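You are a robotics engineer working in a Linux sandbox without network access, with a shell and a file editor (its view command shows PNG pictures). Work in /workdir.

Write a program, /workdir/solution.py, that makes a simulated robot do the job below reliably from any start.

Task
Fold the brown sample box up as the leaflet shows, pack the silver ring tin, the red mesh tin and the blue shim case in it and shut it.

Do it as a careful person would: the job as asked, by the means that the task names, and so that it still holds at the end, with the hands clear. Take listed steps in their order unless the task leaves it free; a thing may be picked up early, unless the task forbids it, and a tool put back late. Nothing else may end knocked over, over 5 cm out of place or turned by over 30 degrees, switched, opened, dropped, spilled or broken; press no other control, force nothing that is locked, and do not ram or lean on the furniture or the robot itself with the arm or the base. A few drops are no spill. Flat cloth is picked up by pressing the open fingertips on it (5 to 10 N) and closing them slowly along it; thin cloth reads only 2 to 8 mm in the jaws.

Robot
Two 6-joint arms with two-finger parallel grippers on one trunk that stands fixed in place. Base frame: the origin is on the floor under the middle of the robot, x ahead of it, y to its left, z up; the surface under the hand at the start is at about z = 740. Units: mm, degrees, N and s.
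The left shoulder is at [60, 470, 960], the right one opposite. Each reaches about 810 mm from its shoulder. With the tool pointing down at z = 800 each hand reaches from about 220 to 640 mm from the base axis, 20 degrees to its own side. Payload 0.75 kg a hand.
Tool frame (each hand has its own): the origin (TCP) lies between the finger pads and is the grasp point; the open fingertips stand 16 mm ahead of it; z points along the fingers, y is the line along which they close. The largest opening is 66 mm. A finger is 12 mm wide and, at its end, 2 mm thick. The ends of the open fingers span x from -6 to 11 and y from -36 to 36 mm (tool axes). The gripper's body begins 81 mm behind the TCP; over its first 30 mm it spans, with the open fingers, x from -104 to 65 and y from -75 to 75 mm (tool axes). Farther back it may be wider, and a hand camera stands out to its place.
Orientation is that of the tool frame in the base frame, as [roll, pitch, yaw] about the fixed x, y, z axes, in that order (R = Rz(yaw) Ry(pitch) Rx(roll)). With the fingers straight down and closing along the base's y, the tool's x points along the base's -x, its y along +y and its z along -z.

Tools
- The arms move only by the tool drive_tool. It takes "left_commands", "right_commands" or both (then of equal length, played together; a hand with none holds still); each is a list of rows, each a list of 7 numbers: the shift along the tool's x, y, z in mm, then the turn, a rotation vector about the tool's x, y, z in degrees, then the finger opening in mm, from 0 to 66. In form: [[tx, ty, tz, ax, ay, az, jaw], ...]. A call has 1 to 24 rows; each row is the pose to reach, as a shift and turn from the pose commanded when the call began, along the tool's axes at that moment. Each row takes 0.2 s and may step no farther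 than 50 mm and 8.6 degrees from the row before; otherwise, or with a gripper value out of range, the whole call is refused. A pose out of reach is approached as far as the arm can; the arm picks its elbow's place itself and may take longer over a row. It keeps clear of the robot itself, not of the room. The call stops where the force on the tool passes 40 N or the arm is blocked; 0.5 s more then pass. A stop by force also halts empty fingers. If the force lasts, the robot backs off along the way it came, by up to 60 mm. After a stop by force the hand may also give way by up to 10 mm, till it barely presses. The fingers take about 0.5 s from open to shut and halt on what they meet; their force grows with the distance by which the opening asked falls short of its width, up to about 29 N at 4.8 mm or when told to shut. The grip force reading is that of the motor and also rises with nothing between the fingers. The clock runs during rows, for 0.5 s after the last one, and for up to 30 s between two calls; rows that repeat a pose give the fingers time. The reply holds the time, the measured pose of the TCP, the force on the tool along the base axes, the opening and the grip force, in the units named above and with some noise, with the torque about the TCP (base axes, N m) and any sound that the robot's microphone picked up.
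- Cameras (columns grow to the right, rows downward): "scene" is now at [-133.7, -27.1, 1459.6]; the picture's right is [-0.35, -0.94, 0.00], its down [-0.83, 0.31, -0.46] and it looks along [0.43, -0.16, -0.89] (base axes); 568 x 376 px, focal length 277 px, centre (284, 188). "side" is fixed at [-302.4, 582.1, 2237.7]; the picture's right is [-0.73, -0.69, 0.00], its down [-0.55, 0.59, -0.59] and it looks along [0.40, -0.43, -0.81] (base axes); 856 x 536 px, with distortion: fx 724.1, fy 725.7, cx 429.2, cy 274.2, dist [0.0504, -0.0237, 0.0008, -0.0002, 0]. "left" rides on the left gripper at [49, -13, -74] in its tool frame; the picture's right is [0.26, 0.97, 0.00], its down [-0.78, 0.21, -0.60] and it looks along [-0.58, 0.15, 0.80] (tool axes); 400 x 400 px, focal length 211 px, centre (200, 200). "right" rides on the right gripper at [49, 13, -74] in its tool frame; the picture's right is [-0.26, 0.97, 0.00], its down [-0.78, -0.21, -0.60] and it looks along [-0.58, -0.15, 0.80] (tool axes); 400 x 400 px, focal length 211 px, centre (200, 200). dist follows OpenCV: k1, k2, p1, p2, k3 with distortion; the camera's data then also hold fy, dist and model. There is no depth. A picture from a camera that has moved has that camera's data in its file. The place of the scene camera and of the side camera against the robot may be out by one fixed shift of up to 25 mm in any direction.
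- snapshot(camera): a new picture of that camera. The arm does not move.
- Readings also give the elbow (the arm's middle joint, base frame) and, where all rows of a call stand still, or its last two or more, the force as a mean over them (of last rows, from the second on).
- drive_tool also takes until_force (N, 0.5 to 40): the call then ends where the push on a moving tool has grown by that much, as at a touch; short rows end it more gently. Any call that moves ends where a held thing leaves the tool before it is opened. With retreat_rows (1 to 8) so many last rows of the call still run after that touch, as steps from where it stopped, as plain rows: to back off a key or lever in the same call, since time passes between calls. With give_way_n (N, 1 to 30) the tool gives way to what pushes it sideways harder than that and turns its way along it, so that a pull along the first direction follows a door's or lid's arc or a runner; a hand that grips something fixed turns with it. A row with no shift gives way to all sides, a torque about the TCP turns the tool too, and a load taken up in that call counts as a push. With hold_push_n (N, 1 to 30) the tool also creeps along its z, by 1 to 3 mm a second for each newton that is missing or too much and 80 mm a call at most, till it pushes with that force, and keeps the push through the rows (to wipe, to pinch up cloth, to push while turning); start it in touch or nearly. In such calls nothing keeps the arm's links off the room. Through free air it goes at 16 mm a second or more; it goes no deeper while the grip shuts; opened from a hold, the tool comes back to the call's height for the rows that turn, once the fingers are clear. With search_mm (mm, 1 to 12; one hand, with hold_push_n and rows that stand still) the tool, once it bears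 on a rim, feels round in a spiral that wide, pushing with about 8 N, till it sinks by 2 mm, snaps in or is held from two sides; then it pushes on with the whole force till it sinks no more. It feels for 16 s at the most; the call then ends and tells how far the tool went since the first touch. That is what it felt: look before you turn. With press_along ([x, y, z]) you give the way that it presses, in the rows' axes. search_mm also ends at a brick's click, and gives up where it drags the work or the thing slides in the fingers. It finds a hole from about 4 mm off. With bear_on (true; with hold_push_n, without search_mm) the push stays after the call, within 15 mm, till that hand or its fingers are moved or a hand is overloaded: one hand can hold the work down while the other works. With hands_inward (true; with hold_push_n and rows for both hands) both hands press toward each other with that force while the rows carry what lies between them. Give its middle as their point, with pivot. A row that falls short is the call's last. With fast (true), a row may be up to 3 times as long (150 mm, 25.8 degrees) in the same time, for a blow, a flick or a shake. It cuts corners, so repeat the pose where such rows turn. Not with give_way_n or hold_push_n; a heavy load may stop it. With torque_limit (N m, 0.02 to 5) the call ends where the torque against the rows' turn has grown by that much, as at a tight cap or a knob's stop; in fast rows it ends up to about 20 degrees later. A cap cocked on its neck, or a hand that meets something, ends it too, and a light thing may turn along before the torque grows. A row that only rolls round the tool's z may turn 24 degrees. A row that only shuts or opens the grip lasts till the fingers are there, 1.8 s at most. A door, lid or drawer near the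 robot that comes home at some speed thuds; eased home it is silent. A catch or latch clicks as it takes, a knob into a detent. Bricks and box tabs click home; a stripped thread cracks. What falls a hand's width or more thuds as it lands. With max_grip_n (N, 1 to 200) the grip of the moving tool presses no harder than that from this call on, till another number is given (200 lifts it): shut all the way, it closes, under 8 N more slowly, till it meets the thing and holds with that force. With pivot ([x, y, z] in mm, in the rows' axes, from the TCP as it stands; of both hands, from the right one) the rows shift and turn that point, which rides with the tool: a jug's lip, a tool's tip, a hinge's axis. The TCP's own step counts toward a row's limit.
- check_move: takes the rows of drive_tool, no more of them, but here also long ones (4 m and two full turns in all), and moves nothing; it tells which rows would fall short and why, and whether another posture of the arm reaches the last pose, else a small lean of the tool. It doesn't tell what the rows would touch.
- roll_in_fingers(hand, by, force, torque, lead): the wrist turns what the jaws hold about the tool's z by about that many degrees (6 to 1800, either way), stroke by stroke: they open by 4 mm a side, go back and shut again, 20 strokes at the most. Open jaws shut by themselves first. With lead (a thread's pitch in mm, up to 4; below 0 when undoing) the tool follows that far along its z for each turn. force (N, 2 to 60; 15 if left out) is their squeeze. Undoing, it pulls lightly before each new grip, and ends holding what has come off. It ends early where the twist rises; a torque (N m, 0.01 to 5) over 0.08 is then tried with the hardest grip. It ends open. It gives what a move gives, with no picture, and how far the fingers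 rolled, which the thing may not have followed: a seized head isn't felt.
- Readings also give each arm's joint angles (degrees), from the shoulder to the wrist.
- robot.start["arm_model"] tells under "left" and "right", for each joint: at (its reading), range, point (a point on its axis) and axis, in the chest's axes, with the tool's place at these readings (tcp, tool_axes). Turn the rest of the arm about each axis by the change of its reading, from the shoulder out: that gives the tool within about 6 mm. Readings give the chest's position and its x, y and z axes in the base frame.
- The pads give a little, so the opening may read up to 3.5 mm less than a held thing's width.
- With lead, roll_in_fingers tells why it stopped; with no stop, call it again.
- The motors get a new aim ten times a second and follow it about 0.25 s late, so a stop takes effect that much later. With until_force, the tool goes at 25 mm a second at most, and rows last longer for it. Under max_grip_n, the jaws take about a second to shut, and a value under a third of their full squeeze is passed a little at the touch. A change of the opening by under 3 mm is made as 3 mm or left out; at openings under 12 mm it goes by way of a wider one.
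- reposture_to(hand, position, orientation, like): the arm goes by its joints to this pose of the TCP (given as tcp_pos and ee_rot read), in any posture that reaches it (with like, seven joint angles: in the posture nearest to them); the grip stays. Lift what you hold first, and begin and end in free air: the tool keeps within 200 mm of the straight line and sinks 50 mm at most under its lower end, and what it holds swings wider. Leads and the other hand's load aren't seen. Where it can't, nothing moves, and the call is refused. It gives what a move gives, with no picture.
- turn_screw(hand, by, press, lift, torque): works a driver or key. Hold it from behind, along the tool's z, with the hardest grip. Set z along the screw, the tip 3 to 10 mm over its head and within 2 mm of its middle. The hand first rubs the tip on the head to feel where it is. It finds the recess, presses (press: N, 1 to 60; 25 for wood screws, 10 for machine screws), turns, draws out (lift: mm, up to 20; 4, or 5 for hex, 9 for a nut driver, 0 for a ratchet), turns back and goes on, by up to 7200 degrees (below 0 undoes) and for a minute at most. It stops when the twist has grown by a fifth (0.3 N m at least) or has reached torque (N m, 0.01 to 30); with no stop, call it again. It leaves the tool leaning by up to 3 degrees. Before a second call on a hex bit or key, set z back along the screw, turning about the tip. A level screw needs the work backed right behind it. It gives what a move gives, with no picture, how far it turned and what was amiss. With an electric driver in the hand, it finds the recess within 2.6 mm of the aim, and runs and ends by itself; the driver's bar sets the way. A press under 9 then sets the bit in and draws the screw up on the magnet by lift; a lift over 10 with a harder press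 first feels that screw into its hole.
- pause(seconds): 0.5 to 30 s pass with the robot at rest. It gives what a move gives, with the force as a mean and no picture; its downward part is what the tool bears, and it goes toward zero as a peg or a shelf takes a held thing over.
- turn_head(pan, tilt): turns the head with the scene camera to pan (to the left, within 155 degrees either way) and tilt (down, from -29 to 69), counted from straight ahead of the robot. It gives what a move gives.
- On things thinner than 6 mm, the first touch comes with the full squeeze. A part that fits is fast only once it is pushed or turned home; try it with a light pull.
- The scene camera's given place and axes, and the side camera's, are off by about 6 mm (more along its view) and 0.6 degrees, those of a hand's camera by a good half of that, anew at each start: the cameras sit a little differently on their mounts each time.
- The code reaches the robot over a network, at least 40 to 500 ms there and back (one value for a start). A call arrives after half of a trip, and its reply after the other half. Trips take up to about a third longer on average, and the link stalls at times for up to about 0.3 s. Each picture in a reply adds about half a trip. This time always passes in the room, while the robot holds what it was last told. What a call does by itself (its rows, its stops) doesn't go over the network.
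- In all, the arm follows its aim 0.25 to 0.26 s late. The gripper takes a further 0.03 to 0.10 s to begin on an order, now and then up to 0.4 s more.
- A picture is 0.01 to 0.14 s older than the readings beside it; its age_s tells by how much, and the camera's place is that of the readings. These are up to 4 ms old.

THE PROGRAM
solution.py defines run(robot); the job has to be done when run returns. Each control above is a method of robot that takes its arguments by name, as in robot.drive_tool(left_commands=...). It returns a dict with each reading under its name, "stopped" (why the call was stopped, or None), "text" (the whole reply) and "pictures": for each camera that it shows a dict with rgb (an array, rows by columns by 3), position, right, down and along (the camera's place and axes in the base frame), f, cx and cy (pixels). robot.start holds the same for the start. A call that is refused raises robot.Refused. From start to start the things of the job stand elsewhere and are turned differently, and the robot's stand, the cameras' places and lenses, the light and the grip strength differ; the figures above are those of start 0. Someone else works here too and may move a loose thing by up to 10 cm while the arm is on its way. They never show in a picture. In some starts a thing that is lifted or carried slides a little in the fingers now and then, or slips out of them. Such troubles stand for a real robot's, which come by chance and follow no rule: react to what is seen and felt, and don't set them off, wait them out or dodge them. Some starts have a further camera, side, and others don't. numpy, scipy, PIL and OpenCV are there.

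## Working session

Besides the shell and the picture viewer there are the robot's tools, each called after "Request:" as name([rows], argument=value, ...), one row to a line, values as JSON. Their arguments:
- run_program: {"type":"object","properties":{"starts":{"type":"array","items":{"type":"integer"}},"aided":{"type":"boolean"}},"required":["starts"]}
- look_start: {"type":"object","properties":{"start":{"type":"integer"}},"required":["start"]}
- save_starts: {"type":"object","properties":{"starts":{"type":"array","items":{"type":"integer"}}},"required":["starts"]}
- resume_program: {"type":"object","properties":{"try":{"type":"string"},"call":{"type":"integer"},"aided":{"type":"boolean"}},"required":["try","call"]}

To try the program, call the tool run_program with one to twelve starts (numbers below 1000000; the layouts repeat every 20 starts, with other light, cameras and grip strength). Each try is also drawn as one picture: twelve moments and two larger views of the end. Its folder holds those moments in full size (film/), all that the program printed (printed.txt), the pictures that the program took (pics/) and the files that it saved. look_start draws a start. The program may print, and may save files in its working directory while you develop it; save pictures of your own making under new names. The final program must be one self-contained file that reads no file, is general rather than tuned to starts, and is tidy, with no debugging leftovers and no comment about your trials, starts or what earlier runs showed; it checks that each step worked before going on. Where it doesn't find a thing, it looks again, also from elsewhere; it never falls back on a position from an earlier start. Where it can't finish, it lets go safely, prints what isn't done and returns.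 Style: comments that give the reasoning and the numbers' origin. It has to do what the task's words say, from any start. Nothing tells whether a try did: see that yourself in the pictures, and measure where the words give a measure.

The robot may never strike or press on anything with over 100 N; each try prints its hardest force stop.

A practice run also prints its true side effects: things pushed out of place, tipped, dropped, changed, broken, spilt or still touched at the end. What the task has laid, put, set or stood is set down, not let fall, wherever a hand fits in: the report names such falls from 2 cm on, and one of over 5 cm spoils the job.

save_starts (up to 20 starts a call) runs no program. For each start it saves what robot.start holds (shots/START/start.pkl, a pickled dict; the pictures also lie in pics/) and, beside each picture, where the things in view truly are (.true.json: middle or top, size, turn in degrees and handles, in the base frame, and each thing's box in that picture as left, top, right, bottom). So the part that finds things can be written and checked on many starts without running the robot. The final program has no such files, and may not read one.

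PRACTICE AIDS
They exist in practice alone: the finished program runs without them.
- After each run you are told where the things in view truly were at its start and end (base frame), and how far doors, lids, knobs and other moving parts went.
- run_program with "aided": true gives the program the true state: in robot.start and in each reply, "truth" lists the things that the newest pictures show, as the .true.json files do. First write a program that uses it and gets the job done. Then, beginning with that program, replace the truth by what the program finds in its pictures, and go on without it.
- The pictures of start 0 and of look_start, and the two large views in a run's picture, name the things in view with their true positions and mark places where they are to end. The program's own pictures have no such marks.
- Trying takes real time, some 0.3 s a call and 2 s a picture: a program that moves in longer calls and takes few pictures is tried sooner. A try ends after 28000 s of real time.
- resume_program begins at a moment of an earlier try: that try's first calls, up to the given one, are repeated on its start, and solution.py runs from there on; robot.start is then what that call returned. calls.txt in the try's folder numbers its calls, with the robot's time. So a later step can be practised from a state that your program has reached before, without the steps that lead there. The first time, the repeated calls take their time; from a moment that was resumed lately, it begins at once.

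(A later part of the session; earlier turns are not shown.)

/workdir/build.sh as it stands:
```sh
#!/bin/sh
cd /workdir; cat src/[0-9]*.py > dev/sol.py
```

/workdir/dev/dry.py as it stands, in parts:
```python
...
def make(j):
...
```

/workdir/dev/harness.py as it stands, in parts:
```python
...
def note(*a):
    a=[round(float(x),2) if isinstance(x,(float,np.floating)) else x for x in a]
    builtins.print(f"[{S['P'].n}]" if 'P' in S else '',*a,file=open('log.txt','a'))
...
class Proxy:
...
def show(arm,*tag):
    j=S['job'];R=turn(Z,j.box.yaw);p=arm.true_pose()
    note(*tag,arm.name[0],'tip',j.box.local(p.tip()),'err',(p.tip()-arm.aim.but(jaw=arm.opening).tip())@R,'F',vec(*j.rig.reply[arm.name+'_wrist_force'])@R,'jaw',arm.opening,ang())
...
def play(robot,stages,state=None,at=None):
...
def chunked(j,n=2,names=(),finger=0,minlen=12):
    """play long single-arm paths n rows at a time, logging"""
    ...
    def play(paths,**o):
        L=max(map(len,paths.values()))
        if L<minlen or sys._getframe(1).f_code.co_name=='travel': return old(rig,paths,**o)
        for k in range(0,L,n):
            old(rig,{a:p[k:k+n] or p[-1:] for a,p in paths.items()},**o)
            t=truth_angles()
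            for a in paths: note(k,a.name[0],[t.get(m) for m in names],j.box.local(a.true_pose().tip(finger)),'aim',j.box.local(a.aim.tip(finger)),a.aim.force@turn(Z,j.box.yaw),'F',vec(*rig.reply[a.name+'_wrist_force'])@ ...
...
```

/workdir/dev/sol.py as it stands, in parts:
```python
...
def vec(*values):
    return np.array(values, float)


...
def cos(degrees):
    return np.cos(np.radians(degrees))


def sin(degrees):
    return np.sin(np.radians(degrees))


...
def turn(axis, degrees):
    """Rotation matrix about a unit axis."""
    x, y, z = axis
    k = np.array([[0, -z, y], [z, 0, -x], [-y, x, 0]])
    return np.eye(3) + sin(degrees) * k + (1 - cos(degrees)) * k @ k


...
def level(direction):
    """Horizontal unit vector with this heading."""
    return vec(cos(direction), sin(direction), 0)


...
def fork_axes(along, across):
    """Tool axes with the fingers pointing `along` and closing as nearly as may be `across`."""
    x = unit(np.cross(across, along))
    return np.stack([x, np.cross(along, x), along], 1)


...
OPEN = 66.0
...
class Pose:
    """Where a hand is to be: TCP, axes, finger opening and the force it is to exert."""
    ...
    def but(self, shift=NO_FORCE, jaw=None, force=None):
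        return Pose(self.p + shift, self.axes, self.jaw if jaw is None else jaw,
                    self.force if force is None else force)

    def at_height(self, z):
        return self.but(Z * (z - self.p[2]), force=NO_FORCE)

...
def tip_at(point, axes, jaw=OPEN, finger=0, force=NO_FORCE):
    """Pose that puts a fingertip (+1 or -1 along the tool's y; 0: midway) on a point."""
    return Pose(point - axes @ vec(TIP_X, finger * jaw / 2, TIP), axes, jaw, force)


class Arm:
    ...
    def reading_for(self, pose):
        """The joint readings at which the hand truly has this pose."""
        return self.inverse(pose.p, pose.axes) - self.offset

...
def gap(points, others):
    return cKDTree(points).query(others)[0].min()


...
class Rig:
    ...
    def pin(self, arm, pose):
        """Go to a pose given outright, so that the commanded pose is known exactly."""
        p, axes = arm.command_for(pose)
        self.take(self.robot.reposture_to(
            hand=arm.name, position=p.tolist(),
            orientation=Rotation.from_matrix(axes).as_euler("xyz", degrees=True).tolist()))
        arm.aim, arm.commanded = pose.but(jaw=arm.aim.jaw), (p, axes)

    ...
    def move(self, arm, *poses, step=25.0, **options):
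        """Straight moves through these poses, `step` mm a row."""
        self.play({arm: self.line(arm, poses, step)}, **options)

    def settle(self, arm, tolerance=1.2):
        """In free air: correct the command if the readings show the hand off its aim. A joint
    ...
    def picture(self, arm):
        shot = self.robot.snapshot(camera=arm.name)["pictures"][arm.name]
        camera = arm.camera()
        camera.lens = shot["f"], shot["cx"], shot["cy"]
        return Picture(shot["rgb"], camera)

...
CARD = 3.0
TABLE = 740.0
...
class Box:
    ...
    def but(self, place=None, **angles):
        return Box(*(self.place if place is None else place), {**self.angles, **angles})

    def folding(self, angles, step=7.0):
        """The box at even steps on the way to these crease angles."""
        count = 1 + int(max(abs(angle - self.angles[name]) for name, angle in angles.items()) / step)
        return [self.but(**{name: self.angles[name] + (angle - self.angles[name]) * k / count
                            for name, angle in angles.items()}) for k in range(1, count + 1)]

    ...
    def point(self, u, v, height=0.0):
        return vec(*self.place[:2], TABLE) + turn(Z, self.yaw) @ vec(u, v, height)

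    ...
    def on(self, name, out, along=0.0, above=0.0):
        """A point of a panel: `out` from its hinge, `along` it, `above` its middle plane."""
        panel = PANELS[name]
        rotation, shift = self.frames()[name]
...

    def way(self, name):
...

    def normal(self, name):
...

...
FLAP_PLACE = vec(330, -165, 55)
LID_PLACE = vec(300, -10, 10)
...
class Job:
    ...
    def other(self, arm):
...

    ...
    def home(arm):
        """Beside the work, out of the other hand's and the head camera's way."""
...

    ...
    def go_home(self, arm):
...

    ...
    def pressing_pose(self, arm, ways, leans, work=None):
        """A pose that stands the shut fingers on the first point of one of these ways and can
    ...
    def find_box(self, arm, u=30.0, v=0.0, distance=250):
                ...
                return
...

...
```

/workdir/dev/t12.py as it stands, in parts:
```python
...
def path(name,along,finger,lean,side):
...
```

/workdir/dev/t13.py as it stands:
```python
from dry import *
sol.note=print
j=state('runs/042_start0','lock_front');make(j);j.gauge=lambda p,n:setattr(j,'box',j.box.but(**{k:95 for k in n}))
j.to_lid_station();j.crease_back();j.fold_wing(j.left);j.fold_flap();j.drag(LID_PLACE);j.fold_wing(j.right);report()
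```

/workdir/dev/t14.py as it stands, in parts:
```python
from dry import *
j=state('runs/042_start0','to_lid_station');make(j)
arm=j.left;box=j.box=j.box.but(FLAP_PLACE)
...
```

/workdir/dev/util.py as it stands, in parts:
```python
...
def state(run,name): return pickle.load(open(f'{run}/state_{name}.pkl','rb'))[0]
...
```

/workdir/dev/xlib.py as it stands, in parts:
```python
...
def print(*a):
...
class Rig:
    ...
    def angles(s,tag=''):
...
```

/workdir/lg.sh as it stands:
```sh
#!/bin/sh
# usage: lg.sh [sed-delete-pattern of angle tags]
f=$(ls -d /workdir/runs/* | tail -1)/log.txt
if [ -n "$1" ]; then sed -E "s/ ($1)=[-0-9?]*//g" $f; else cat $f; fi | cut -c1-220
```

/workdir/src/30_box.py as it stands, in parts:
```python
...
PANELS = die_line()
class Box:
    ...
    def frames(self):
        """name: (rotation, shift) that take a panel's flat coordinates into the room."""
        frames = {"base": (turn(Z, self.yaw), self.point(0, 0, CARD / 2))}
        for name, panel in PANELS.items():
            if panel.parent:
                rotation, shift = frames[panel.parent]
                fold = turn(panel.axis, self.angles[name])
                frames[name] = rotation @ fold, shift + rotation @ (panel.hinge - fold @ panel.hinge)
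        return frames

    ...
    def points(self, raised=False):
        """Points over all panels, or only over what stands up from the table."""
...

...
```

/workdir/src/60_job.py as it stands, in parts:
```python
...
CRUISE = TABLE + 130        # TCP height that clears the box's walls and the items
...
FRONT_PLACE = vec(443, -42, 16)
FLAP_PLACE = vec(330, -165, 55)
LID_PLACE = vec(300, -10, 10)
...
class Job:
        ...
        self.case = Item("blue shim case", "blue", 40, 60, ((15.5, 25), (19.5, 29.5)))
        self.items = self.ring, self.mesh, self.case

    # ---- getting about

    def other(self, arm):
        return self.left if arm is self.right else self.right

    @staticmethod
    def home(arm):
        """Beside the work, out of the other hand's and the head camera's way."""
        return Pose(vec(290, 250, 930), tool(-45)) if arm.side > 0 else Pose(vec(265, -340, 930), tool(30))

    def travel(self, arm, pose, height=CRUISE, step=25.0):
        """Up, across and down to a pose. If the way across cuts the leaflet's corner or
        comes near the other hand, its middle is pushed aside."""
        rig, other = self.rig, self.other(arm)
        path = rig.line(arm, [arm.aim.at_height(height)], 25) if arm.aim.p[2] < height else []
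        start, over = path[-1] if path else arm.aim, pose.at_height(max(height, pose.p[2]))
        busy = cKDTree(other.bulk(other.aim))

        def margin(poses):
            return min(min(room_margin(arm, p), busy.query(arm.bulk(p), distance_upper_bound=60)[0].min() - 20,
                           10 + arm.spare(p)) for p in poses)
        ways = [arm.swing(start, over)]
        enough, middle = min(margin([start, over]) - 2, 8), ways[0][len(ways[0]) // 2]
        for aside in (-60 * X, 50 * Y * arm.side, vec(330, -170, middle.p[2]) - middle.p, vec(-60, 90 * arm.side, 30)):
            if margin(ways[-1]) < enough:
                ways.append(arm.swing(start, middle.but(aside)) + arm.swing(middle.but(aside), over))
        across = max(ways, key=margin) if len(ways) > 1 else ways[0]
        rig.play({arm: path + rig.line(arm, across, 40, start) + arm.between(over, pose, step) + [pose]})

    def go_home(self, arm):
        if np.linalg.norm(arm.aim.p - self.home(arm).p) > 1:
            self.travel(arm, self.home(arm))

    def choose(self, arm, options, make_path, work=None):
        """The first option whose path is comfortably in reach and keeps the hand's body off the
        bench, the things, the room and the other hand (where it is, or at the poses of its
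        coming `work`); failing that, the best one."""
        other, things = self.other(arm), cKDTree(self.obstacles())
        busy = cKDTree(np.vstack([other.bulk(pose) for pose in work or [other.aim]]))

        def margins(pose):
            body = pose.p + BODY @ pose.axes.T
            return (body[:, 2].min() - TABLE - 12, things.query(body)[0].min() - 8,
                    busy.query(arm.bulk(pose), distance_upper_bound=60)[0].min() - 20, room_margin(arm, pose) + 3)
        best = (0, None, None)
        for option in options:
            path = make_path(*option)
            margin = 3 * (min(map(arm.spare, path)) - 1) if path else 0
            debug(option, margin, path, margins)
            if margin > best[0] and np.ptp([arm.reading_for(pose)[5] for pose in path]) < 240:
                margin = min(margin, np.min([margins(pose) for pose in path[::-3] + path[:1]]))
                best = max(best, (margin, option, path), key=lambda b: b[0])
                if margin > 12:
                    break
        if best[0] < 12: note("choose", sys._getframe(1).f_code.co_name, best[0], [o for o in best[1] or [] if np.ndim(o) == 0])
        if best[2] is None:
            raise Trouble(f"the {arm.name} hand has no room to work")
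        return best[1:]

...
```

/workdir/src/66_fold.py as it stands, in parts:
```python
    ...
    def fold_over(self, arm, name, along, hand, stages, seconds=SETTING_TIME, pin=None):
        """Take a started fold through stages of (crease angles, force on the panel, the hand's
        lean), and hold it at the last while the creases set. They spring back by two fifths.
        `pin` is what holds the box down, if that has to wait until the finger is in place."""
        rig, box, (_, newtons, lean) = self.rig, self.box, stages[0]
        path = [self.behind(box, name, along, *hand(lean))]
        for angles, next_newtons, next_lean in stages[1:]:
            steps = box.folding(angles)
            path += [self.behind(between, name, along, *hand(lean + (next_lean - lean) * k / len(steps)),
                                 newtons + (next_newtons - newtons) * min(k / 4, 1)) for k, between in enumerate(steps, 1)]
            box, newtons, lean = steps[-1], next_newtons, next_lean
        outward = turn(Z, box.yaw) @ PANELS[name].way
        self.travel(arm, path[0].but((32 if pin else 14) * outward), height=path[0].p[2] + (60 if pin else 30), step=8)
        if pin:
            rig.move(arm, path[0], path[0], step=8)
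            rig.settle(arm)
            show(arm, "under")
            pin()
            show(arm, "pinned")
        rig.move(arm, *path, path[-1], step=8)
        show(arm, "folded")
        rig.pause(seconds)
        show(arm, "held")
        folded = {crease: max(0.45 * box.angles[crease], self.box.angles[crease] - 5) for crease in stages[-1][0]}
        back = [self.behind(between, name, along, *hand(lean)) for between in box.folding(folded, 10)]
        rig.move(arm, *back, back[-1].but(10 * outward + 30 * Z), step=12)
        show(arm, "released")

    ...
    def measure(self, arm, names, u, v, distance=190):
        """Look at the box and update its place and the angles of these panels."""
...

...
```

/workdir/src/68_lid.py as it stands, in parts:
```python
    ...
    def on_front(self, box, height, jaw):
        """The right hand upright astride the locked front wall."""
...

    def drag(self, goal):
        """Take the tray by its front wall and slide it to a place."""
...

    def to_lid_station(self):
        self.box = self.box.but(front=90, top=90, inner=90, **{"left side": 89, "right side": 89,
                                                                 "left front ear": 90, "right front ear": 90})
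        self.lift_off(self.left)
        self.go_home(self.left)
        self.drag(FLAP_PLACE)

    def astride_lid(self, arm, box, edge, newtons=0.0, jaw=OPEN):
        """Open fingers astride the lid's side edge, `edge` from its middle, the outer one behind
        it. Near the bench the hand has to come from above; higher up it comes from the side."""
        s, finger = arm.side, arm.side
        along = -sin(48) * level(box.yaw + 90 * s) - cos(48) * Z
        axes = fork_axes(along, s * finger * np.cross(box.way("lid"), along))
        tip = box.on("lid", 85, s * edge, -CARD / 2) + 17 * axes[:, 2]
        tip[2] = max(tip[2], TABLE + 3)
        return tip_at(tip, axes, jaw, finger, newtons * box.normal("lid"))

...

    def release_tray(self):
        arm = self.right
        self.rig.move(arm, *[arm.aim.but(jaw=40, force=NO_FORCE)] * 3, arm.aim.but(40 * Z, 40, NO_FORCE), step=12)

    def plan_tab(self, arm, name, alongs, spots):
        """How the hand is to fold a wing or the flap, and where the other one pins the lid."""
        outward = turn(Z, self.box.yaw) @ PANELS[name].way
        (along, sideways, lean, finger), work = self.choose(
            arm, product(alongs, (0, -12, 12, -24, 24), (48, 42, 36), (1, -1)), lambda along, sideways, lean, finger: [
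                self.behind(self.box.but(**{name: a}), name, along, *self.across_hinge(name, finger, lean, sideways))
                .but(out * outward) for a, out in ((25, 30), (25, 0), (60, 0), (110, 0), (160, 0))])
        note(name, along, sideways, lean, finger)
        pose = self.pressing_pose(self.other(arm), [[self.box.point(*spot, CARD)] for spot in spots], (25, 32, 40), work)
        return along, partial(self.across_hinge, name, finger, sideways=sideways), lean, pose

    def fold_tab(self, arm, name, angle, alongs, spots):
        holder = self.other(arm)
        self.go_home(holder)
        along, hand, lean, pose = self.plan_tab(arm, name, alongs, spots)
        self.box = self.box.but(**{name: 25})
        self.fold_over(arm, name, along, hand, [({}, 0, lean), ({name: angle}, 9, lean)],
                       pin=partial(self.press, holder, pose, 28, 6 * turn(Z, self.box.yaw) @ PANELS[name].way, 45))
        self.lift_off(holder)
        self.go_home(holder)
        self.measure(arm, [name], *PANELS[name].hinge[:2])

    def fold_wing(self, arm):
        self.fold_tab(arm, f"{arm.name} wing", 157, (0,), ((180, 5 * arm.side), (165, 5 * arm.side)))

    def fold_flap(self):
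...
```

```bash
cd /workdir && python3 - <<'E'
s=open('src/60_job.py').read()
s=s.replace('''            margin = 3 * (min(map(arm.spare, path)) - 1) if path else 0
            debug(option, margin, path, margins)
            if margin > best[0] and np.ptp([arm.reading_for(pose)[5] for pose in path]) < 240:''','''            if not path:
                continue
            whole = path + [pose.at_height(max(CRUISE, pose.p[2])) for pose in (path[0], path[-1])]
            margin = 3 * (min(map(arm.spare, whole)) - 1)
            debug(option, margin, path, margins)
            if margin > best[0] and np.ptp([arm.reading_for(pose)[5] for pose in whole]) < 240:''')
open('src/60_job.py','w').write(s)
s=open('src/68_lid.py').read()
a=s.index('    def astride_lid(');b=s.index('    def release_tray')
s=s[:a]+'''    @staticmethod
    def astride_lid(arm, finger, lean, edge, box, newtons=0.0, jaw=OPEN):
        """Open fingers astride the lid's side edge, `edge` from its middle, with `finger` behind it."""
        along = -sin(lean) * level(box.yaw + 90 * arm.side) - cos(lean) * Z
        axes = fork_axes(along, arm.side * finger * np.cross(box.way("lid"), along))
        tip = box.on("lid", 85, arm.side * edge, -CARD / 2) + 17 * along
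        tip[2] = max(tip[2], TABLE + 3)
        return tip_at(tip, axes, jaw, finger, newtons * box.normal("lid"))

    def fork_for_lid(self, arm, edge, boxes):
        option, _ = self.choose(arm, product((1, -1), (48, 42, 36)), lambda finger, lean: [
            self.astride_lid(arm, finger, lean, edge, box) for box in boxes])
        note("fork", option)
        return partial(self.astride_lid, arm, *option, edge)

    def grip_tray(self):
        self.travel(self.right, self.on_front(self.box, 26, 40), step=12)
        self.rig.move(self.right, *[self.right.aim.but(jaw=0)] * 2, max_grip_n=22)

    def crease_back(self):
        rig, arm, box = self.rig, self.left, self.box
        outward, ups = level(box.yaw + 90), box.but(back=6).folding({"back": 90, "lid": 7}, 5)
        self.grip_tray()
        fork = self.fork_for_lid(arm, 121.7, ups)
        upright, edge, tilt = self.right.aim, box.point(-70.5, 0), turn(-outward, 10)
        rig.move(self.right, Pose(edge + tilt @ (upright.p - edge), tilt @ upright.axes, 0), step=3)
        rig.picture(self.right);show(self.right, "tilted")
        under = fork(box.but(back=6))
        self.travel(arm, under.but(28 * outward + 25 * Z))
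        rig.move(arm, under.but(22 * outward), under, step=10)
        rig.picture(arm);show(arm, "under")
        rig.move(self.right, upright.but(force=-3 * Z), step=3)
        show(arm, "lowered")
        rig.move(arm, *[fork(b, min(k / 2, 2.2)) for k, b in enumerate(ups)])
        show(arm, "raised")
        downs = [fork(b, np.interp(b.angles["back"], (30, 50), (-1.5, 0)), 22)
                 for b in ups[-1].folding({"back": 7, "lid": 0}, 6)]
        rig.move(arm, *downs, downs[-1])
        show(arm, "laid back")
        free = fork(box.but(back=7), 0, 50)
        rig.move(arm, free, free, free, free.but(30 * outward + 10 * Z))
        show(arm, "released")
        self.release_tray()

'''+s[b:]
open('src/68_lid.py','w').write(s)
E
./build.sh; python3 dev/t13.py
```

```text
fork (-1, 36)
left wing 0 0 36 -1
choose pressing_pose 5.498080194186754 [40, 50, -135]
flap 30 0 42 1
choose pressing_pose 11.994058607765226 [25, 0, 20]
right wing 0 0 36 -1
spare, hand-hand, body-things, body-table, room
 r                                                                     [ 17.  72.  68. 106.   0.]
fold_tab:left wing>fold_over:left wing>travel l                        [  8. 270.  34.  52.   0.]
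fold_tab:left wing>fold_over:left wing l                               [ 8. 29. 34. 52. 10.]
fold_tab:left wing>fold_over:left wing>press r                         [15. 67. 13. 29. 30.]
fold_tab:left wing>lift_off r                                          [15. 62. 13. 29. 30.]
```

```bash
cd /workdir && python3 - <<'E'
s=open('src/30_box.py').read()
s=s.replace('''        """name: (rotation, shift) that take a panel's flat coordinates into the room."""
        frames = {"base": (turn(Z, self.yaw), self.point(0, 0, CARD / 2))}
''','''        """name: (rotation, shift) that take a panel's flat coordinates into the room.
        The base's own angle is that by which it rocks up about its back edge."""
        rocked, edge = turn(Z, self.yaw) @ turn(Y, self.angles["base"]), PANELS["back"].hinge
        frames = {"base": (rocked, self.point(*edge[:2], CARD / 2) - rocked @ edge)}
''')
open('src/30_box.py','w').write(s)
s=open('src/68_lid.py').read()
s=s.replace('''        pose = self.pressing_pose(self.other(arm), [[self.box.point(*spot, CARD)] for spot in spots], (25, 32, 40), work)
''','''        # With the lid pressed flat, the set of the back crease rocks the tray up.
        resting, self.box = self.box, self.box.but(base=16, back=16)
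        pose = self.pressing_pose(self.other(arm), [[self.box.point(*spot, CARD)] for spot in spots], (25, 32, 40, 18), work)
        self.box = resting
''')
open('src/68_lid.py','w').write(s)
E
./build.sh; cat > dev/t15.py <<'E'
from dry import *
j=state('runs/042_start0','to_lid_station');make(j)
j.mesh.place=vec(290,-370,0)
out=[]
def nt(*a):
    out.append(('!%.0f'%a[2] if a[0]=='choose' else str(a[1:]).replace(' ','')))
sol.note=nt
for a in j.rig.arms: a.aim=j.home(a)
def tryit(f):
    out.clear()
    try: f();return ' '.join(out)
    except Trouble as e: return 'NO'
b0=j.box
for pl in [(x,y,w) for w in (0,10,20,30,40,50) for x in (305,330) for y in (-50-2*w,-80-2*w)]:
    j.box=b0.but(pl)
    r=[tryit(lambda:j.plan_tab(j.left,'left wing',(0,),((180,5),(195,0))))]
    j.box=b0.but(pl,**{'left wing':95})
    if pl[2]>35: r.append(tryit(lambda:j.plan_tab(j.left,'flap',(30,10),((185,-30),(175,-35)))))
    P=j.box.points();print(pl,r,P[:,0].min().round(),gap(P,j.mesh.points()).round(),gap(P,j.case.points()).round())
for pl in [(x,y,w) for w in (0,10,15) for x in (300,) for y in (-10,10)]:
    j.box=b0.but(pl,**{'left wing':95,'flap':95})
    r=[tryit(lambda:j.plan_tab(j.right,'right wing',(0,),((180,-5),(195,0))))]
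    P=j.box.points();print(pl,r,P[:,0].min().round(),gap(P,j.ring.points()).round(),gap(P,j.case.points()).round())
E
time python3 dev/t15.py
```

```text
(305, -50, 0) ['(0,0,48,1)'] 236.0 205.0 73.0
(305, -80, 0) ['(0,0,48,1)'] 236.0 175.0 103.0
(330, -50, 0) ['(0,0,48,1)'] 261.0 205.0 73.0
(330, -80, 0) ['(0,-12,48,1)'] 261.0 175.0 103.0
(305, -70, 10) ['(0,0,42,1)'] 221.0 177.0 81.0
(305, -100, 10) ['(0,0,48,1)'] 221.0 148.0 111.0
(330, -70, 10) ['(0,0,42,1)'] 246.0 174.0 84.0
(330, -100, 10) ['(0,0,48,1)'] 246.0 144.0 114.0
(305, -90, 20) ['(0,0,36,1)'] 208.0 147.0 83.0
(305, -120, 20) ['(0,0,42,1)'] 208.0 118.0 112.0
(330, -90, 20) ['(0,0,36,1)'] 233.0 146.0 90.0
(330, -120, 20) ['(0,0,48,1)'] 233.0 116.0 118.0
(305, -110, 30) ['!10 (0,12,36,1)'] 199.0 122.0 78.0
(305, -140, 30) ['(0,12,36,1)'] 199.0 92.0 104.0
(330, -110, 30) ['!10 (0,12,36,1)'] 224.0 125.0 91.0
(330, -140, 30) ['(0,12,42,1)'] 224.0 95.0 116.0
(305, -130, 40) ['(0,-12,36,-1)', '(30,-24,36,1)'] 193.0 104.0 62.0
(305, -160, 40) ['(0,-12,36,-1)', '(30,-24,36,-1)'] 193.0 74.0 85.0
(330, -130, 40) ['!11 (0,-12,36,-1)', '!3 (30,-24,36,1)'] 218.0 110.0 78.0
(330, -160, 40) ['(0,-12,36,-1)', 'NO'] 218.0 83.0 101.0
(305, -150, 50) ['!9 (0,0,36,-1)', '(30,0,36,1) !8'] 190.0 92.0 38.0
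(305, -180, 50) ['(0,0,36,-1)', '(30,-12,48,1)'] 190.0 65.0 62.0
(330, -150, 50) ['!11 (0,-12,36,-1)', '(30,-12,42,1)'] 215.0 104.0 57.0
(330, -180, 50) ['!11 (0,-12,36,-1) !12', '(30,-12,42,-1)'] 215.0 79.0 77.0
(300, -10, 0) ['(0,12,36,-1)'] 231.0 43.0 33.0
(300, 10, 0) ['(0,0,36,-1)'] 231.0 23.0 13.0
(300, -10, 10) ['(0,0,36,-1)'] 216.0 48.0 21.0
(300, 10, 10) ['(0,0,48,-1)'] 216.0 28.0 2.0
(300, -10, 15) ['(0,12,42,-1)'] 209.0 49.0 13.0
(300, 10, 15) ['(0,12,48,-1)'] 209.0 29.0 0.0
real	0m12.097s
user	0m12.120s
sys	0m0.059s
```

```bash
cd /workdir && sed -i 's/FLAP_PLACE = vec(330, -165, 55)/FLAP_PLACE = vec(315, -180, 50)/' src/60_job.py && sed -i 's/((180, 5 \* arm.side), (165, 5 \* arm.side))/((180, 5 * arm.side), (195, 0))/' src/68_lid.py && ./build.sh && python3 dev/t13.py
cat > solution.py <<'E'
import sys; sys.path.insert(0,'/workdir/dev')
from harness import *
def wing(j): chunked(j,3,['back','lid','left wing','right wing'],-1);j.fold_wing(j.left)
def run(robot): play(robot,['to_lid_station','crease_back',wing],'/workdir/runs/042_start0/state_lock_front.pkl')
E
```

```text
fork (1, 36)
left wing 0 0 36 -1
flap 30 -12 42 1
right wing 0 0 36 -1
spare, hand-hand, body-things, body-table, room
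 r                                                                     [ 15.  69.  68. 106.   0.]
 l                                                                     [-13.  42.  29.  43.  10.]
fold_tab:left wing>fold_over:left wing>travel l                        [-12. 250.  34.  52.  10.]
```

Request:
resume_program(try="runs/042_start0", call=311, aided=true)

```text
start 0: the program ran to its end; ended at 985 s after 20 calls; force stops 0; side effects: sample box front is still touched; sample box inner is still touched; picture: runs/050_start0/film.png
truly, at the start (base frame, mm): brown sample box middle [336.0, -141.0, 741.0], turned -76.0 degrees; silver ring tin middle [269.0, 116.0, 749.0], turned -93.0 degrees; brown sample box inside top [338.0, -141.0, 743.0], turned -76.0 degrees; red mesh tin middle [301.0, -361.0, 749.0], turned -104.0 degrees; blue shim case middle [430.0, 79.0, 749.0], turned -66.0 degrees; brown sample box left back ear middle [398.0, -10.0, 741.0], turned to 0.0 degrees (shut 90.0, open 0.0); brown sample box left side middle [310.0, -31.0, 741.0], turned to 0.0 degrees (shut 90.0, open 0.0); brown sample box left lid wing middle [486.0, 1.0, 741.0], turned to 0.0 degrees (shut 90.0, open 0.0); brown sample box left front ear middle [220.0, -53.0, 741.0], turned to -0.0 degrees (shut 90.0, open 0.0); brown sample box back wall middle [425.0, -120.0, 741.0], turned to -0.0 degrees (shut 90.0, open 0.0); brown sample box right side middle [363.0, -251.0, 741.0], turned to 0.0 degrees (shut 90.0, open 0.0); brown sample box right back ear middle [450.0, -230.0, 741.0], turned to 0.0 degrees (shut 90.0, open 0.0); brown sample box lid middle [508.0, -100.0, 741.0], turned to -0.0 degrees (shut 90.0, open 0.0); brown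 sample box right front ear middle [272.0, -273.0, 741.0], turned to -0.0 degrees (shut 90.0, open 0.0); brown sample box front wall middle [248.0, -162.0, 741.0], turned to -0.0 degrees (shut 90.0, open 0.0); brown sample box wall top middle [224.0, -168.0, 741.0], turned to -0.0 degrees (shut 90.0, open 0.0)
truly, at the end (base frame, mm): brown sample box middle [306.0, -185.0, 755.0], turned -41.0 degrees; silver ring tin middle [255.0, 152.0, 749.0], turned -48.0 degrees; brown sample box inside top [307.0, -184.0, 756.0], turned -41.0 degrees; red mesh tin middle [301.0, -361.0, 749.0], turned -104.0 degrees; blue shim case middle [345.0, 144.0, 749.0], turned -91.0 degrees; brown sample box wall top middle [259.0, -239.0, 787.0], turned to 89.4 degrees (shut 90.0, open 0.0); brown sample box inner wall middle [263.0, -234.0, 766.0], turned to 91.2 degrees (shut 90.0, open 0.0); brown sample box front wall middle [259.0, -239.0, 765.0], turned to 89.4 degrees (shut 90.0, open 0.0); brown sample box left lid wing middle [343.0, 17.0, 782.0], turned to 0.0 degrees (shut 90.0, open 0.0); brown sample box left front ear middle [212.0, -194.0, 766.0], turned to 89.5 degrees (shut 90.0, open 0.0); brown sample box right side middle [373.0, -247.0, 776.0], turned to 89.1 degrees (shut 90.0, open 0.0); brown sample box left side middle [234.0, -127.0, 776.0], turned to 89.1 degrees (shut 90.0, open 0.0); brown sample box lid middle [420.0, -53.0, 781.0], turned to 0.1 degrees (shut 90.0, open 0.0); brown sample box lid flap middle [472.0, 8.0, 793.0], turned to 0.0 degrees (shut 90.0, open 0.0); brown sample box right back ear middle [399.0, -180.0, 787.0], turned to 84.0 degrees (shut 90.0, open 0.0); brown sample box left back ear middle [296.0, -92.0, 787.0], turned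 to 84.0 degrees (shut 90.0, open 0.0)
truly, parts that move: brown sample box left back ear turns from 90 (shut) to 0 (open) degrees: 0 at the start, 0 to 84.2 on the way, 84 at the end; brown sample box left side turns from 90 (shut) to 0 (open) degrees: 0 at the start, 0 to 91 on the way, 89.1 at the end; brown sample box left lid wing turns from 90 (shut) to 0 (open) degrees: 0 at the start, 0 to 0 on the way, 0 at the end; brown sample box left front ear turns from 90 (shut) to 0 (open) degrees: -0 at the start, -0 to 97.4 on the way, 89.5 at the end; brown sample box back wall turns from 90 (shut) to 0 (open) degrees: -0 at the start, -0.6 to -0 on the way, -0.6 at the end; brown sample box right side turns from 90 (shut) to 0 (open) degrees: 0 at the start, 0 to 90.9 on the way, 89.1 at the end; brown sample box right back ear turns from 90 (shut) to 0 (open) degrees: 0 at the start, 0 to 84.1 on the way, 84 at the end; brown sample box lid turns from 90 (shut) to 0 (open) degrees: -0 at the start, -0 to 0.3 on the way, 0.1 at the end
```

```bash
cd /workdir && ./lg.sh 'lfe|rfe|ls|rs|front|inner|top|lbe|rbe'
```

```text
[317] locate [ 3.7 -3.1  0.3] [452.2 -42.9  16.7] 0.99 173 T[448, -44, 741] 16 t0
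[322] dragged r tip [-218.9 -141.7   28. ] err [-1.4 -1.3 -0. ] F [ 0.8  2.3 -3. ] jaw 8.8 T[310, -181, 746] 49 t0
[325] locate [-1.  -2.1 -0.2] [ 314.  -182.1   49.8] 0.99 140 T[309, -181, 742] 49 t0
[325] === saved to_lid_station call 325 t 967.3 T[309, -181, 742] 49 t0
[327] fork (1, 36)
[329] tilted r tip [-71.7 -14.5  24.7] err [-1.4  0.5 -1.8] F [ 6.   0.4 -4.7] jaw 8.7 T[306, -184, 755] 49 t9
[331] Traceback (most recent call last):
  File "/workdir/dev/harness.py", line 64, in play
    else: eval('j.'+st+('' if '(' in st else '()'),{**vars(sol),'j':j});save(''.join(c for c in st if c.isalnum() or c=='_'))
          ~~~~^^^^^^^^^^^^^^^^^^^^^^^^^^^^^^^^^^^^^^^^^^^^^^^^^^^^^^^^^
  File "<string>", line 1, in <module>
  File "/workdir/dev/sol.py", line 1590, in crease_back
    rig.move(arm, under.but(22 * outward), under, step=10)
    ~~~~~~~~^^^^^^^^^^^^^^^^^^^^^^^^^^^^^^^^^^^^^^^^^^^^^^
  File "/workdir/dev/sol.py", line 356, in move
    self.play({arm: self.line(arm, poses, step)}, **options)
    ~~~~~~~~~^^^^^^^^^^^^^^^^^^^^^^^^^^^^^^^^^^^^^^^^^^^^^^^
  File "/workdir/dev/sol.py", line 318, in play
    raise Trouble(f"a pose is out of the {arm.name} arm's reach")
sol.Trouble: a pose is out of the left arm's reach

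[331] T[306, -185, 755] 49 t9
```

```bash
cd /workdir && python3 - <<'E'
s=open('src/60_job.py').read()
s=s.replace('''            margin = 3 * (min(map(arm.spare, whole)) - 1)
            debug(option, margin, path, margins)
            if margin > best[0] and np.ptp([arm.reading_for(pose)[5] for pose in whole]) < 240:''','''            rolls = np.array([arm.reading_for(pose)[5] for pose in whole])
            margin = min(3 * (min(map(arm.spare, whole)) - 1), (170 - np.abs(rolls).max()) / 2.5)
            debug(option, margin, path, margins)
            if margin > best[0] and np.ptp(rolls) < 240:''')
open('src/60_job.py','w').write(s)
E
./build.sh && python3 dev/t13.py
cat > solution.py <<'E'
import sys; sys.path.insert(0,'/workdir/dev')
from harness import *
def wing(j): chunked(j,3,['back','lid','left wing','right wing'],-1);j.fold_wing(j.left)
def run(robot): play(robot,['crease_back',wing],'/workdir/runs/050_start0/state_to_lid_station.pkl')
E
```

```text
fork (-1, 36)
left wing 0 0 36 -1
flap 30 -12 42 1
right wing 0 0 36 -1
spare, hand-hand, body-things, body-table, room
 r                                                                     [ 15.  69.  68. 106.   0.]
```

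Request:
resume_program(try="runs/050_start0", call=325, aided=true)

```text
start 0: the program ran to its end; ended at 1074 s after 48 calls; force stops 0; side effects: none; picture: runs/051_start0/film.png
truly, at the start (base frame, mm): brown sample box middle [336.0, -141.0, 741.0], turned -76.0 degrees; silver ring tin middle [269.0, 116.0, 749.0], turned -93.0 degrees; brown sample box inside top [338.0, -141.0, 743.0], turned -76.0 degrees; red mesh tin middle [301.0, -361.0, 749.0], turned -104.0 degrees; blue shim case middle [430.0, 79.0, 749.0], turned -66.0 degrees; brown sample box left back ear middle [398.0, -10.0, 741.0], turned to 0.0 degrees (shut 90.0, open 0.0); brown sample box left side middle [310.0, -31.0, 741.0], turned to 0.0 degrees (shut 90.0, open 0.0); brown sample box left lid wing middle [486.0, 1.0, 741.0], turned to 0.0 degrees (shut 90.0, open 0.0); brown sample box left front ear middle [220.0, -53.0, 741.0], turned to -0.0 degrees (shut 90.0, open 0.0); brown sample box back wall middle [425.0, -120.0, 741.0], turned to -0.0 degrees (shut 90.0, open 0.0); brown sample box right side middle [363.0, -251.0, 741.0], turned to 0.0 degrees (shut 90.0, open 0.0); brown sample box right back ear middle [450.0, -230.0, 741.0], turned to 0.0 degrees (shut 90.0, open 0.0); brown sample box lid middle [508.0, -100.0, 741.0], turned to -0.0 degrees (shut 90.0, open 0.0); brown sample box right front ear middle [272.0, -273.0, 741.0], turned to -0.0 degrees (shut 90.0, open 0.0); brown sample box front wall middle [248.0, -162.0, 741.0], turned to -0.0 degrees (shut 90.0, open 0.0); brown sample box wall top middle [224.0, -168.0, 741.0], turned to -0.0 degrees (shut 90.0, open 0.0)
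truly, at the end (base frame, mm): brown sample box middle [306.0, -180.0, 741.0], turned -42.0 degrees; silver ring tin middle [255.0, 152.0, 749.0], turned -48.0 degrees; brown sample box inside top [307.0, -179.0, 743.0], turned -42.0 degrees; red mesh tin middle [301.0, -361.0, 749.0], turned -104.0 degrees; blue shim case middle [345.0, 144.0, 749.0], turned -91.0 degrees; brown sample box left lid wing middle [359.0, 3.0, 787.0], turned to 100.1 degrees (shut 90.0, open 0.0); brown sample box lid middle [422.0, -53.0, 771.0], turned to -0.2 degrees (shut 90.0, open 0.0); brown sample box lid flap middle [475.0, 5.0, 793.0], turned to 0.1 degrees (shut 90.0, open 0.0); brown sample box left back ear middle [302.0, -84.0, 763.0], turned to 84.1 degrees (shut 90.0, open 0.0); brown sample box back wall middle [367.0, -114.0, 747.0], turned to 16.0 degrees (shut 90.0, open 0.0); brown sample box wall top middle [262.0, -229.0, 785.0], turned to 88.4 degrees (shut 90.0, open 0.0); brown sample box front wall middle [260.0, -232.0, 763.0], turned to 89.3 degrees (shut 90.0, open 0.0); brown sample box inner wall middle [264.0, -226.0, 764.0], turned to 90.7 degrees (shut 90.0, open 0.0); brown sample box left side middle [238.0, -118.0, 763.0], turned to 89.1 degrees (shut 90.0, open 0.0); brown sample box right lid wing middle [500.0, -120.0, 772.0], turned to 1.5 degrees (shut 90.0, open 0.0); brown sample box right back ear middle [402.0, -175.0, 763.0], turned to 84.1 degrees (shut 90.0, open 0.0)
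truly, parts that move: brown sample box left back ear turns from 90 (shut) to 0 (open) degrees: 0 at the start, 0 to 89.4 on the way, 84.1 at the end; brown sample box left side turns from 90 (shut) to 0 (open) degrees: 0 at the start, 0 to 89.1 on the way, 89.1 at the end; brown sample box left lid wing turns from 90 (shut) to 0 (open) degrees: 0 at the start, 0 to 167.4 on the way, 100.1 at the end; brown sample box left front ear turns from 90 (shut) to 0 (open) degrees: -0 at the start, -0 to -0 on the way, -0 at the end; brown sample box back wall turns from 90 (shut) to 0 (open) degrees: -0 at the start, -2.4 to 88.1 on the way, 16 at the end; brown sample box right side turns from 90 (shut) to 0 (open) degrees: 0 at the start, 0 to 89.1 on the way, 89.1 at the end; brown sample box right back ear turns from 90 (shut) to 0 (open) degrees: 0 at the start, 0 to 89.4 on the way, 84.1 at the end; brown sample box lid turns from 90 (shut) to 0 (open) degrees: -0 at the start, -2.5 to 8.9 on the way, -0.2 at the end
```

```bash
cd /workdir && ./lg.sh 'lfe|rfe|ls|rs|front|inner|top|lbe|rbe'
```

```text
[327] fork (-1, 36)
[329] tilted r tip [-71.6 -14.1  24.6] err [-1.3  0.9 -1.8] F [ 6.   0.2 -4.1] jaw 8.7 T[306, -183, 755] 49 t9
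[332] under l tip [191.6  87.4  20.9] err [-3.1  2.3 -1.4] F [ 2.6 11.1  8.3] jaw 65.9 T[306, -185, 754] 49 t9 back=-2
[333] lowered l tip [192.   85.6  21.1] err [-2.7  0.6 -1.2] F [2.3 7.3 4.1] jaw 65.9 T[307, -185, 742] 48 t0 back=3 lid=2
[334] raised l tip [ 23.1 118.5 110. ] err [-4.9  1.3 -1.4] F [7.  5.9 2. ] jaw 65.9 T[304, -182, 744] 50 t2 back=88 lw=3 lid=9
[335] laid back l tip [192.3 105.7   8.4] err [-3.5  2.9 -1.1] F [-0.4  1.1  5.6] jaw 21.8 T[306, -182, 742] 49 t0 back=7 lw=4 lid=-2
[336] released l tip [193.8 122.7  24.4] err [-0.9  1.2 -3.3] F [-4.1 -6.3 -5.1] jaw 49.8 T[306, -182, 742] 49 t0 back=15 lid=-2
[337] === saved crease_back call 337 t 1001.3 T[306, -182, 741] 49 t0 back=15 lid=-2
[338] left wing 0 0 36 -1
[342] under l tip [185.   94.4  17.4] err [-0.  -0.6 -0.1] F [-4.1 -6.8 -5.1] jaw 39.6 T[305, -183, 744] 48 t2 back=15 lid=-2
[344] 0 r [15.4, -2.4, 0.9, 0.0] [193.1   0.1  36.2] aim [195.   0.  38.] [0. 0. 0.] F [-3.2  0.5  2.6] 0.0
[345] 3 r [15.4, -2.4, 0.9, 0.0] [195.6  -0.8  27.7] aim [195.    0.   26.8] [0. 0. 0.] F [-2.7  0.5  2.9] 0.0
[346] 6 r [15.6, -2.4, 0.9, 0.0] [193.8  -0.3  14.9] aim [195.    0.   15.5] [0. 0. 0.] F [-9.3  1.2  6.1] 0.0
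[347] 9 r [15.8, -0.2, 9.6, 2.6] [196.2   0.4  10. ] aim [195.    0.    4.3] [0. 0. 0.] F [-11.8   1.   10.3] 0.0
[348] 12 r [15.8, -0.0, 17.6, 1.5] [197.6   0.5   6.7] aim [195.    0.    4.3] [ 0.   0.  -8.4] F [-6.   0.6 12.7] 0.0
[349] 15 r [15.8, -0.0, 20.7, 1.5] [197.9   0.1   5.6] aim [195.    0.    4.3] [  0.    0.  -16.8] F [-4.5  1.3 19.4] 0.0
[350] 18 r [15.8, 0.0, 20.6, 1.5] [197.8   0.    5.7] aim [195.    0.    4.3] [  0.    3.  -23.8] F [-2.  -3.9 26.6] 0.0
[351] 21 r [15.8, 0.0, 20.5, 1.5] [197.6  -0.    5.8] aim [195.    0.    4.3] [  0.   6. -28.] F [ 0.4 -7.4 29.8] 0.0
[351] pinned l tip [189.2  96.6  16.1] err [ 4.2  1.6 -1.4] F [-0.2 -3.7 -4.5] jaw 39.9 T[308, -178, 760] 48 t16 back=16 lw=20
[352] 0 l [15.8, 0.0, 20.6, 1.5] [189.6 113.3   5.1] aim [185.  107.1  13.1] [ 0.  -2.8  3.5] F [ 3.6 10.8 -4.8] 41.2
[353] 3 l [15.9, 0.0, 62.6, 1.5] [187.5  96.4  20.3] aim [185.   99.7  20.4] [ 0.  -7.8  4.5] F [ 1.1  6.9 -7.3] 40.7
[354] 6 l [15.9, 0.0, 85.6, 1.5] [187.3  88.4  24.5] aim [185.   92.2  23.6] [ 0.  -8.9  1.5] F [ 3.6 13.   1.8] 40.5
[355] 9 l [15.9, 0.0, 103.2, 1.5] [187.3  81.5  24.4] aim [185.  84.  24.] [-0.  -8.8 -1.8] F [ 3.4 13.1  4. ] 40.2
[356] 12 l [15.9, 0.0, 125.4, 1.5] [187.1  73.4  20.8] aim [185.   76.2  21.5] [ 0.  -7.6 -4.8] F [ 3.2 10.7  6.1] 39.8
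[357] 15 l [15.9, 0.0, 146.9, 1.5] [187.1  67.4  15.3] aim [185.   69.7  16.3] [ 0.  -5.4 -7.2] F [1.9 8.  7.9] 39.2
[358] 18 l [15.9, 0.0, 164.4, 1.5] [187.1  65.    9.2] aim [185.   66.7  11.8] [ 0.  -3.5 -8.3] F [1.  4.4 8.7] 38.8
[358] folded l tip [187.2  49.3  20.6] err [ 2.2 -1.2 -2.9] F [1.  4.4 8.7] jaw 38.8 T[308, -178, 760] 48 t16 back=16 lw=164
[359] held l tip [186.9  48.7  19.9] err [ 1.9 -1.8 -3.6] F [0.2 2.4 5.3] jaw 39.1 T[308, -178, 760] 48 t16 back=16 lw=167
[360] 0 l [15.9, 0.0, 155.1, 1.5] [187.4  67.3  12.1] aim [185.   68.2  14.2] [ 0.  -0.9 -2.1] F [-3.3 -8.2 -2.9] 39.3
[361] 3 l [15.9, 0.0, 129.8, 1.5] [186.9  73.6  18.5] aim [185.   74.1  20.3] [0. 0. 0.] F [-1.8 -8.6 -4.1] 39.6
[362] 6 l [15.9, 0.0, 100.5, 1.5] [185.2  85.3  20.3] aim [185.   84.8  24.1] [0. 0. 0.] F [-3.1 -8.8 -5.5] 39.6
[363] 9 l [15.9, 0.0, 100.1, 1.5] [185.   96.2  19.4] aim [185.   95.9  22.4] [0. 0. 0.] F [-3.  -9.3 -4.8] 39.6
[364] 12 l [15.9, 0.0, 100.1, 1.5] [183.5 105.   49.7] aim [185.  105.9  52.4] [0. 0. 0.] F [-3.1 -7.3 -4.8] 39.6
[364] released l tip [183.5  89.   61.2] err [-1.5 -0.8 -3. ] F [-3.1 -7.3 -4.8] jaw 39.6 T[308, -178, 760] 48 t16 back=16 lw=100
[365] 0 r [15.9, 0.0, 100.1, 1.5] [197.7   0.2   5.8] aim [195.    0.    4.3] [  0.    4.2 -19.6] F [-1.  -4.8 21.9] 0.0
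[366] 3 r [15.9, 0.0, 100.1, 1.5] [197.8   0.2   5.8] aim [195.    0.    4.3] [  0.    2.4 -11.2] F [ 0.  -2.2 13. ] 0.0
[367] 6 r [15.9, -0.0, 100.1, 1.5] [197.9   0.4   5.9] aim [195.    0.    4.3] [ 0.   0.6 -2.8] F [-5.7  0.9  6. ] 0.0
[368] 9 r [15.9, -0.0, 100.1, 1.5] [196.    0.6   5.9] aim [195.    0.    8.3] [0. 0. 0.] F [10.5 -3.3 -5.6] 0.0
[369] 12 r [16.0, -0.2, 100.1, 1.5] [192.5   1.5  41.3] aim [195.    0.   46.3] [0. 0. 0.] F [10.5 -2.4 -5. ] 0.0
[370] 15 r [16.0, -0.2, 100.1, 1.5] [192.5   1.   57.3] aim [195.    0.   64.3] [0. 0. 0.] F [ 7.8 -2.7 -4.8] 0.0
[373] locate [-2.1  5.4 -5.1] [ 312.  -176.7   44.7] 0.62 104 T[306, -180, 741] 48 t0 back=16 lw=100
[373] === saved wing call 373 t 1073.8 T[306, -180, 741] 48 t0 back=16 lw=100
```

```bash
cd /workdir
python3 - <<'E'
s=open('src/68_lid.py').read()
s=s.replace('''        show(arm, "released")
        self.release_tray()
''','''        show(arm, "released")
        self.release_tray()
        self.box = box.but(back=14)
''')
s=s.replace('''        # With the lid pressed flat, the set of the back crease rocks the tray up.
        resting, self.box = self.box, self.box.but(base=16, back=16)
''','').replace('''        self.box = resting
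''','')
s=s.replace('''        along, hand, lean, pose = self.plan_tab(arm, name, alongs, spots)
        self.box = self.box.but(**{name: 25})
''','''        # With the lid pressed flat, the set of the back crease rocks the tray up.
        self.box = self.box.but(base=self.box.angles["back"], **{name: 25})
        along, hand, lean, pose = self.plan_tab(arm, name, alongs, spots)
''').replace('''        self.go_home(holder)
        self.measure(arm, [name], *PANELS''','''        self.go_home(holder)
        self.box = self.box.but(base=0)
        self.measure(arm, [name, "back"], *PANELS''')
open('src/68_lid.py','w').write(s)
s=open('src/66_fold.py').read()
s=s.replace('''        self.travel(arm, path[0].but((32 if pin else 14) * outward), height=path[0].p[2] + (60 if pin else 30), step=8)
        if pin:
            rig.move(arm, path[0], path[0], step=8)
            rig.settle(arm)
            show(arm, "under")
            pin()
            show(arm, "pinned")
''','''        if pin:
            finger = hand(lean)[1]
            wide = tip_at(path[0].tip(finger), path[0].axes, OPEN, finger)
            self.travel(arm, wide.but(26 * outward), step=12)
            rig.move(arm, wide, wide, step=8)
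            rig.settle(arm)
            show(arm, "under")
            pin()
            show(arm, "pinned")
            path[:0] = [tip_at(wide.tip(finger), wide.axes, jaw, finger) for jaw in (60, 55, 50, 45)]
        else:
            self.travel(arm, path[0].but(14 * outward), height=path[0].p[2] + 30, step=8)
''')
open('src/66_fold.py','w').write(s)
E
./build.sh; sed -i 's/{k:95 for k in n}/{k:95 for k in n if k!="back"}/' dev/t13.py; python3 dev/t13.py
cat > solution.py <<'E'
import sys; sys.path.insert(0,'/workdir/dev')
from harness import *
def flap(j): j.box=j.box.but(back=16);j.find_box(j.left,100);j.fold_flap()
def run(robot): play(robot,[flap,'drag(LID_PLACE)','fold_wing(j.right)'],'/workdir/runs/051_start0/state_wing.pkl')
E
```

```text
fork (-1, 36)
left wing 0 0 36 -1
flap 30 -12 42 1
right wing 0 0 36 -1
spare, hand-hand, body-things, body-table, room
 r                                                                     [ 15.  69.  68. 106.   0.]
```

Request:
resume_program(try="runs/051_start0", call=373, aided=true)

```text
start 0: the program ran to its end; ended at 1212 s after 40 calls; force stops 0; side effects: none; picture: runs/052_start0/film.png
truly, at the start (base frame, mm): brown sample box middle [336.0, -141.0, 741.0], turned -76.0 degrees; silver ring tin middle [269.0, 116.0, 749.0], turned -93.0 degrees; brown sample box inside top [338.0, -141.0, 743.0], turned -76.0 degrees; red mesh tin middle [301.0, -361.0, 749.0], turned -104.0 degrees; blue shim case middle [430.0, 79.0, 749.0], turned -66.0 degrees; brown sample box left back ear middle [398.0, -10.0, 741.0], turned to 0.0 degrees (shut 90.0, open 0.0); brown sample box left side middle [310.0, -31.0, 741.0], turned to 0.0 degrees (shut 90.0, open 0.0); brown sample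 box left lid wing middle [486.0, 1.0, 741.0], turned to 0.0 degrees (shut 90.0, open 0.0); brown sample box left front ear middle [220.0, -53.0, 741.0], turned to -0.0 degrees (shut 90.0, open 0.0); brown sample box back wall middle [425.0, -120.0, 741.0], turned to -0.0 degrees (shut 90.0, open 0.0); brown sample box right side middle [363.0, -251.0, 741.0], turned to 0.0 degrees (shut 90.0, open 0.0); brown sample box right back ear middle [450.0, -230.0, 741.0], turned to 0.0 degrees (shut 90.0, open 0.0); brown sample box lid middle [508.0, -100.0, 741.0], turned to -0.0 degrees (shut 90.0, open 0.0); brown sample box right front ear middle [272.0, -273.0, 741.0], turned to -0.0 degrees (shut 90.0, open 0.0); brown sample box front wall middle [248.0, -162.0, 741.0], turned to -0.0 degrees (shut 90.0, open 0.0); brown sample box wall top middle [224.0, -168.0, 741.0], turned to -0.0 degrees (shut 90.0, open 0.0)
truly, at the end (base frame, mm): brown sample box middle [297.0, -10.0, 741.0], turned -81.0 degrees; silver ring tin middle [255.0, 152.0, 749.0], turned -48.0 degrees; brown sample box inside top [299.0, -10.0, 743.0], turned -81.0 degrees; red mesh tin middle [301.0, -361.0, 749.0], turned -104.0 degrees; blue shim case middle [345.0, 144.0, 749.0], turned -91.0 degrees; brown sample box right lid wing middle [476.0, -66.0, 791.0], turned to 103.2 degrees (shut 90.0, open 0.0); brown sample box lid middle [466.0, 17.0, 775.0], turned to -0.2 degrees (shut 90.0, open 0.0); brown sample box lid flap middle [542.0, 29.0, 800.0], turned to 0.1 degrees (shut 90.0, open 0.0); brown sample box right back ear middle [375.0, -66.0, 763.0], turned to 84.0 degrees (shut 90.0, open 0.0); brown sample box back wall middle [385.0, 4.0, 748.0], turned to 18.4 degrees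 (shut 90.0, open 0.0); brown sample box left lid wing middle [450.0, 99.0, 791.0], turned to 100.0 degrees (shut 90.0, open 0.0); brown sample box right side middle [311.0, -101.0, 763.0], turned to 89.1 degrees (shut 90.0, open 0.0); brown sample box left back ear middle [354.0, 67.0, 763.0], turned to 84.0 degrees (shut 90.0, open 0.0); brown sample box left side middle [282.0, 80.0, 763.0], turned to 89.1 degrees (shut 90.0, open 0.0); brown sample box wall top middle [232.0, -21.0, 785.0], turned to 87.4 degrees (shut 90.0, open 0.0); brown sample box inner wall middle [235.0, -20.0, 764.0], turned to 91.6 degrees (shut 90.0, open 0.0)
truly, parts that move: brown sample box left back ear turns from 90 (shut) to 0 (open) degrees: 0 at the start, 0 to 89.4 on the way, 84 at the end; brown sample box left side turns from 90 (shut) to 0 (open) degrees: 0 at the start, 0 to 89.1 on the way, 89.1 at the end; brown sample box left lid wing turns from 90 (shut) to 0 (open) degrees: 0 at the start, 0 to 167.4 on the way, 100 at the end; brown sample box left front ear turns from 90 (shut) to 0 (open) degrees: -0 at the start, -0 to -0 on the way, -0 at the end; brown sample box back wall turns from 90 (shut) to 0 (open) degrees: -0 at the start, -2.4 to 88.1 on the way, 18.4 at the end; brown sample box right side turns from 90 (shut) to 0 (open) degrees: 0 at the start, 0 to 89.1 on the way, 89.1 at the end; brown sample box right back ear turns from 90 (shut) to 0 (open) degrees: 0 at the start, 0 to 89.4 on the way, 84 at the end; brown sample box lid turns from 90 (shut) to 0 (open) degrees: -0 at the start, -2.5 to 8.9 on the way, -0.2 at the end
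```

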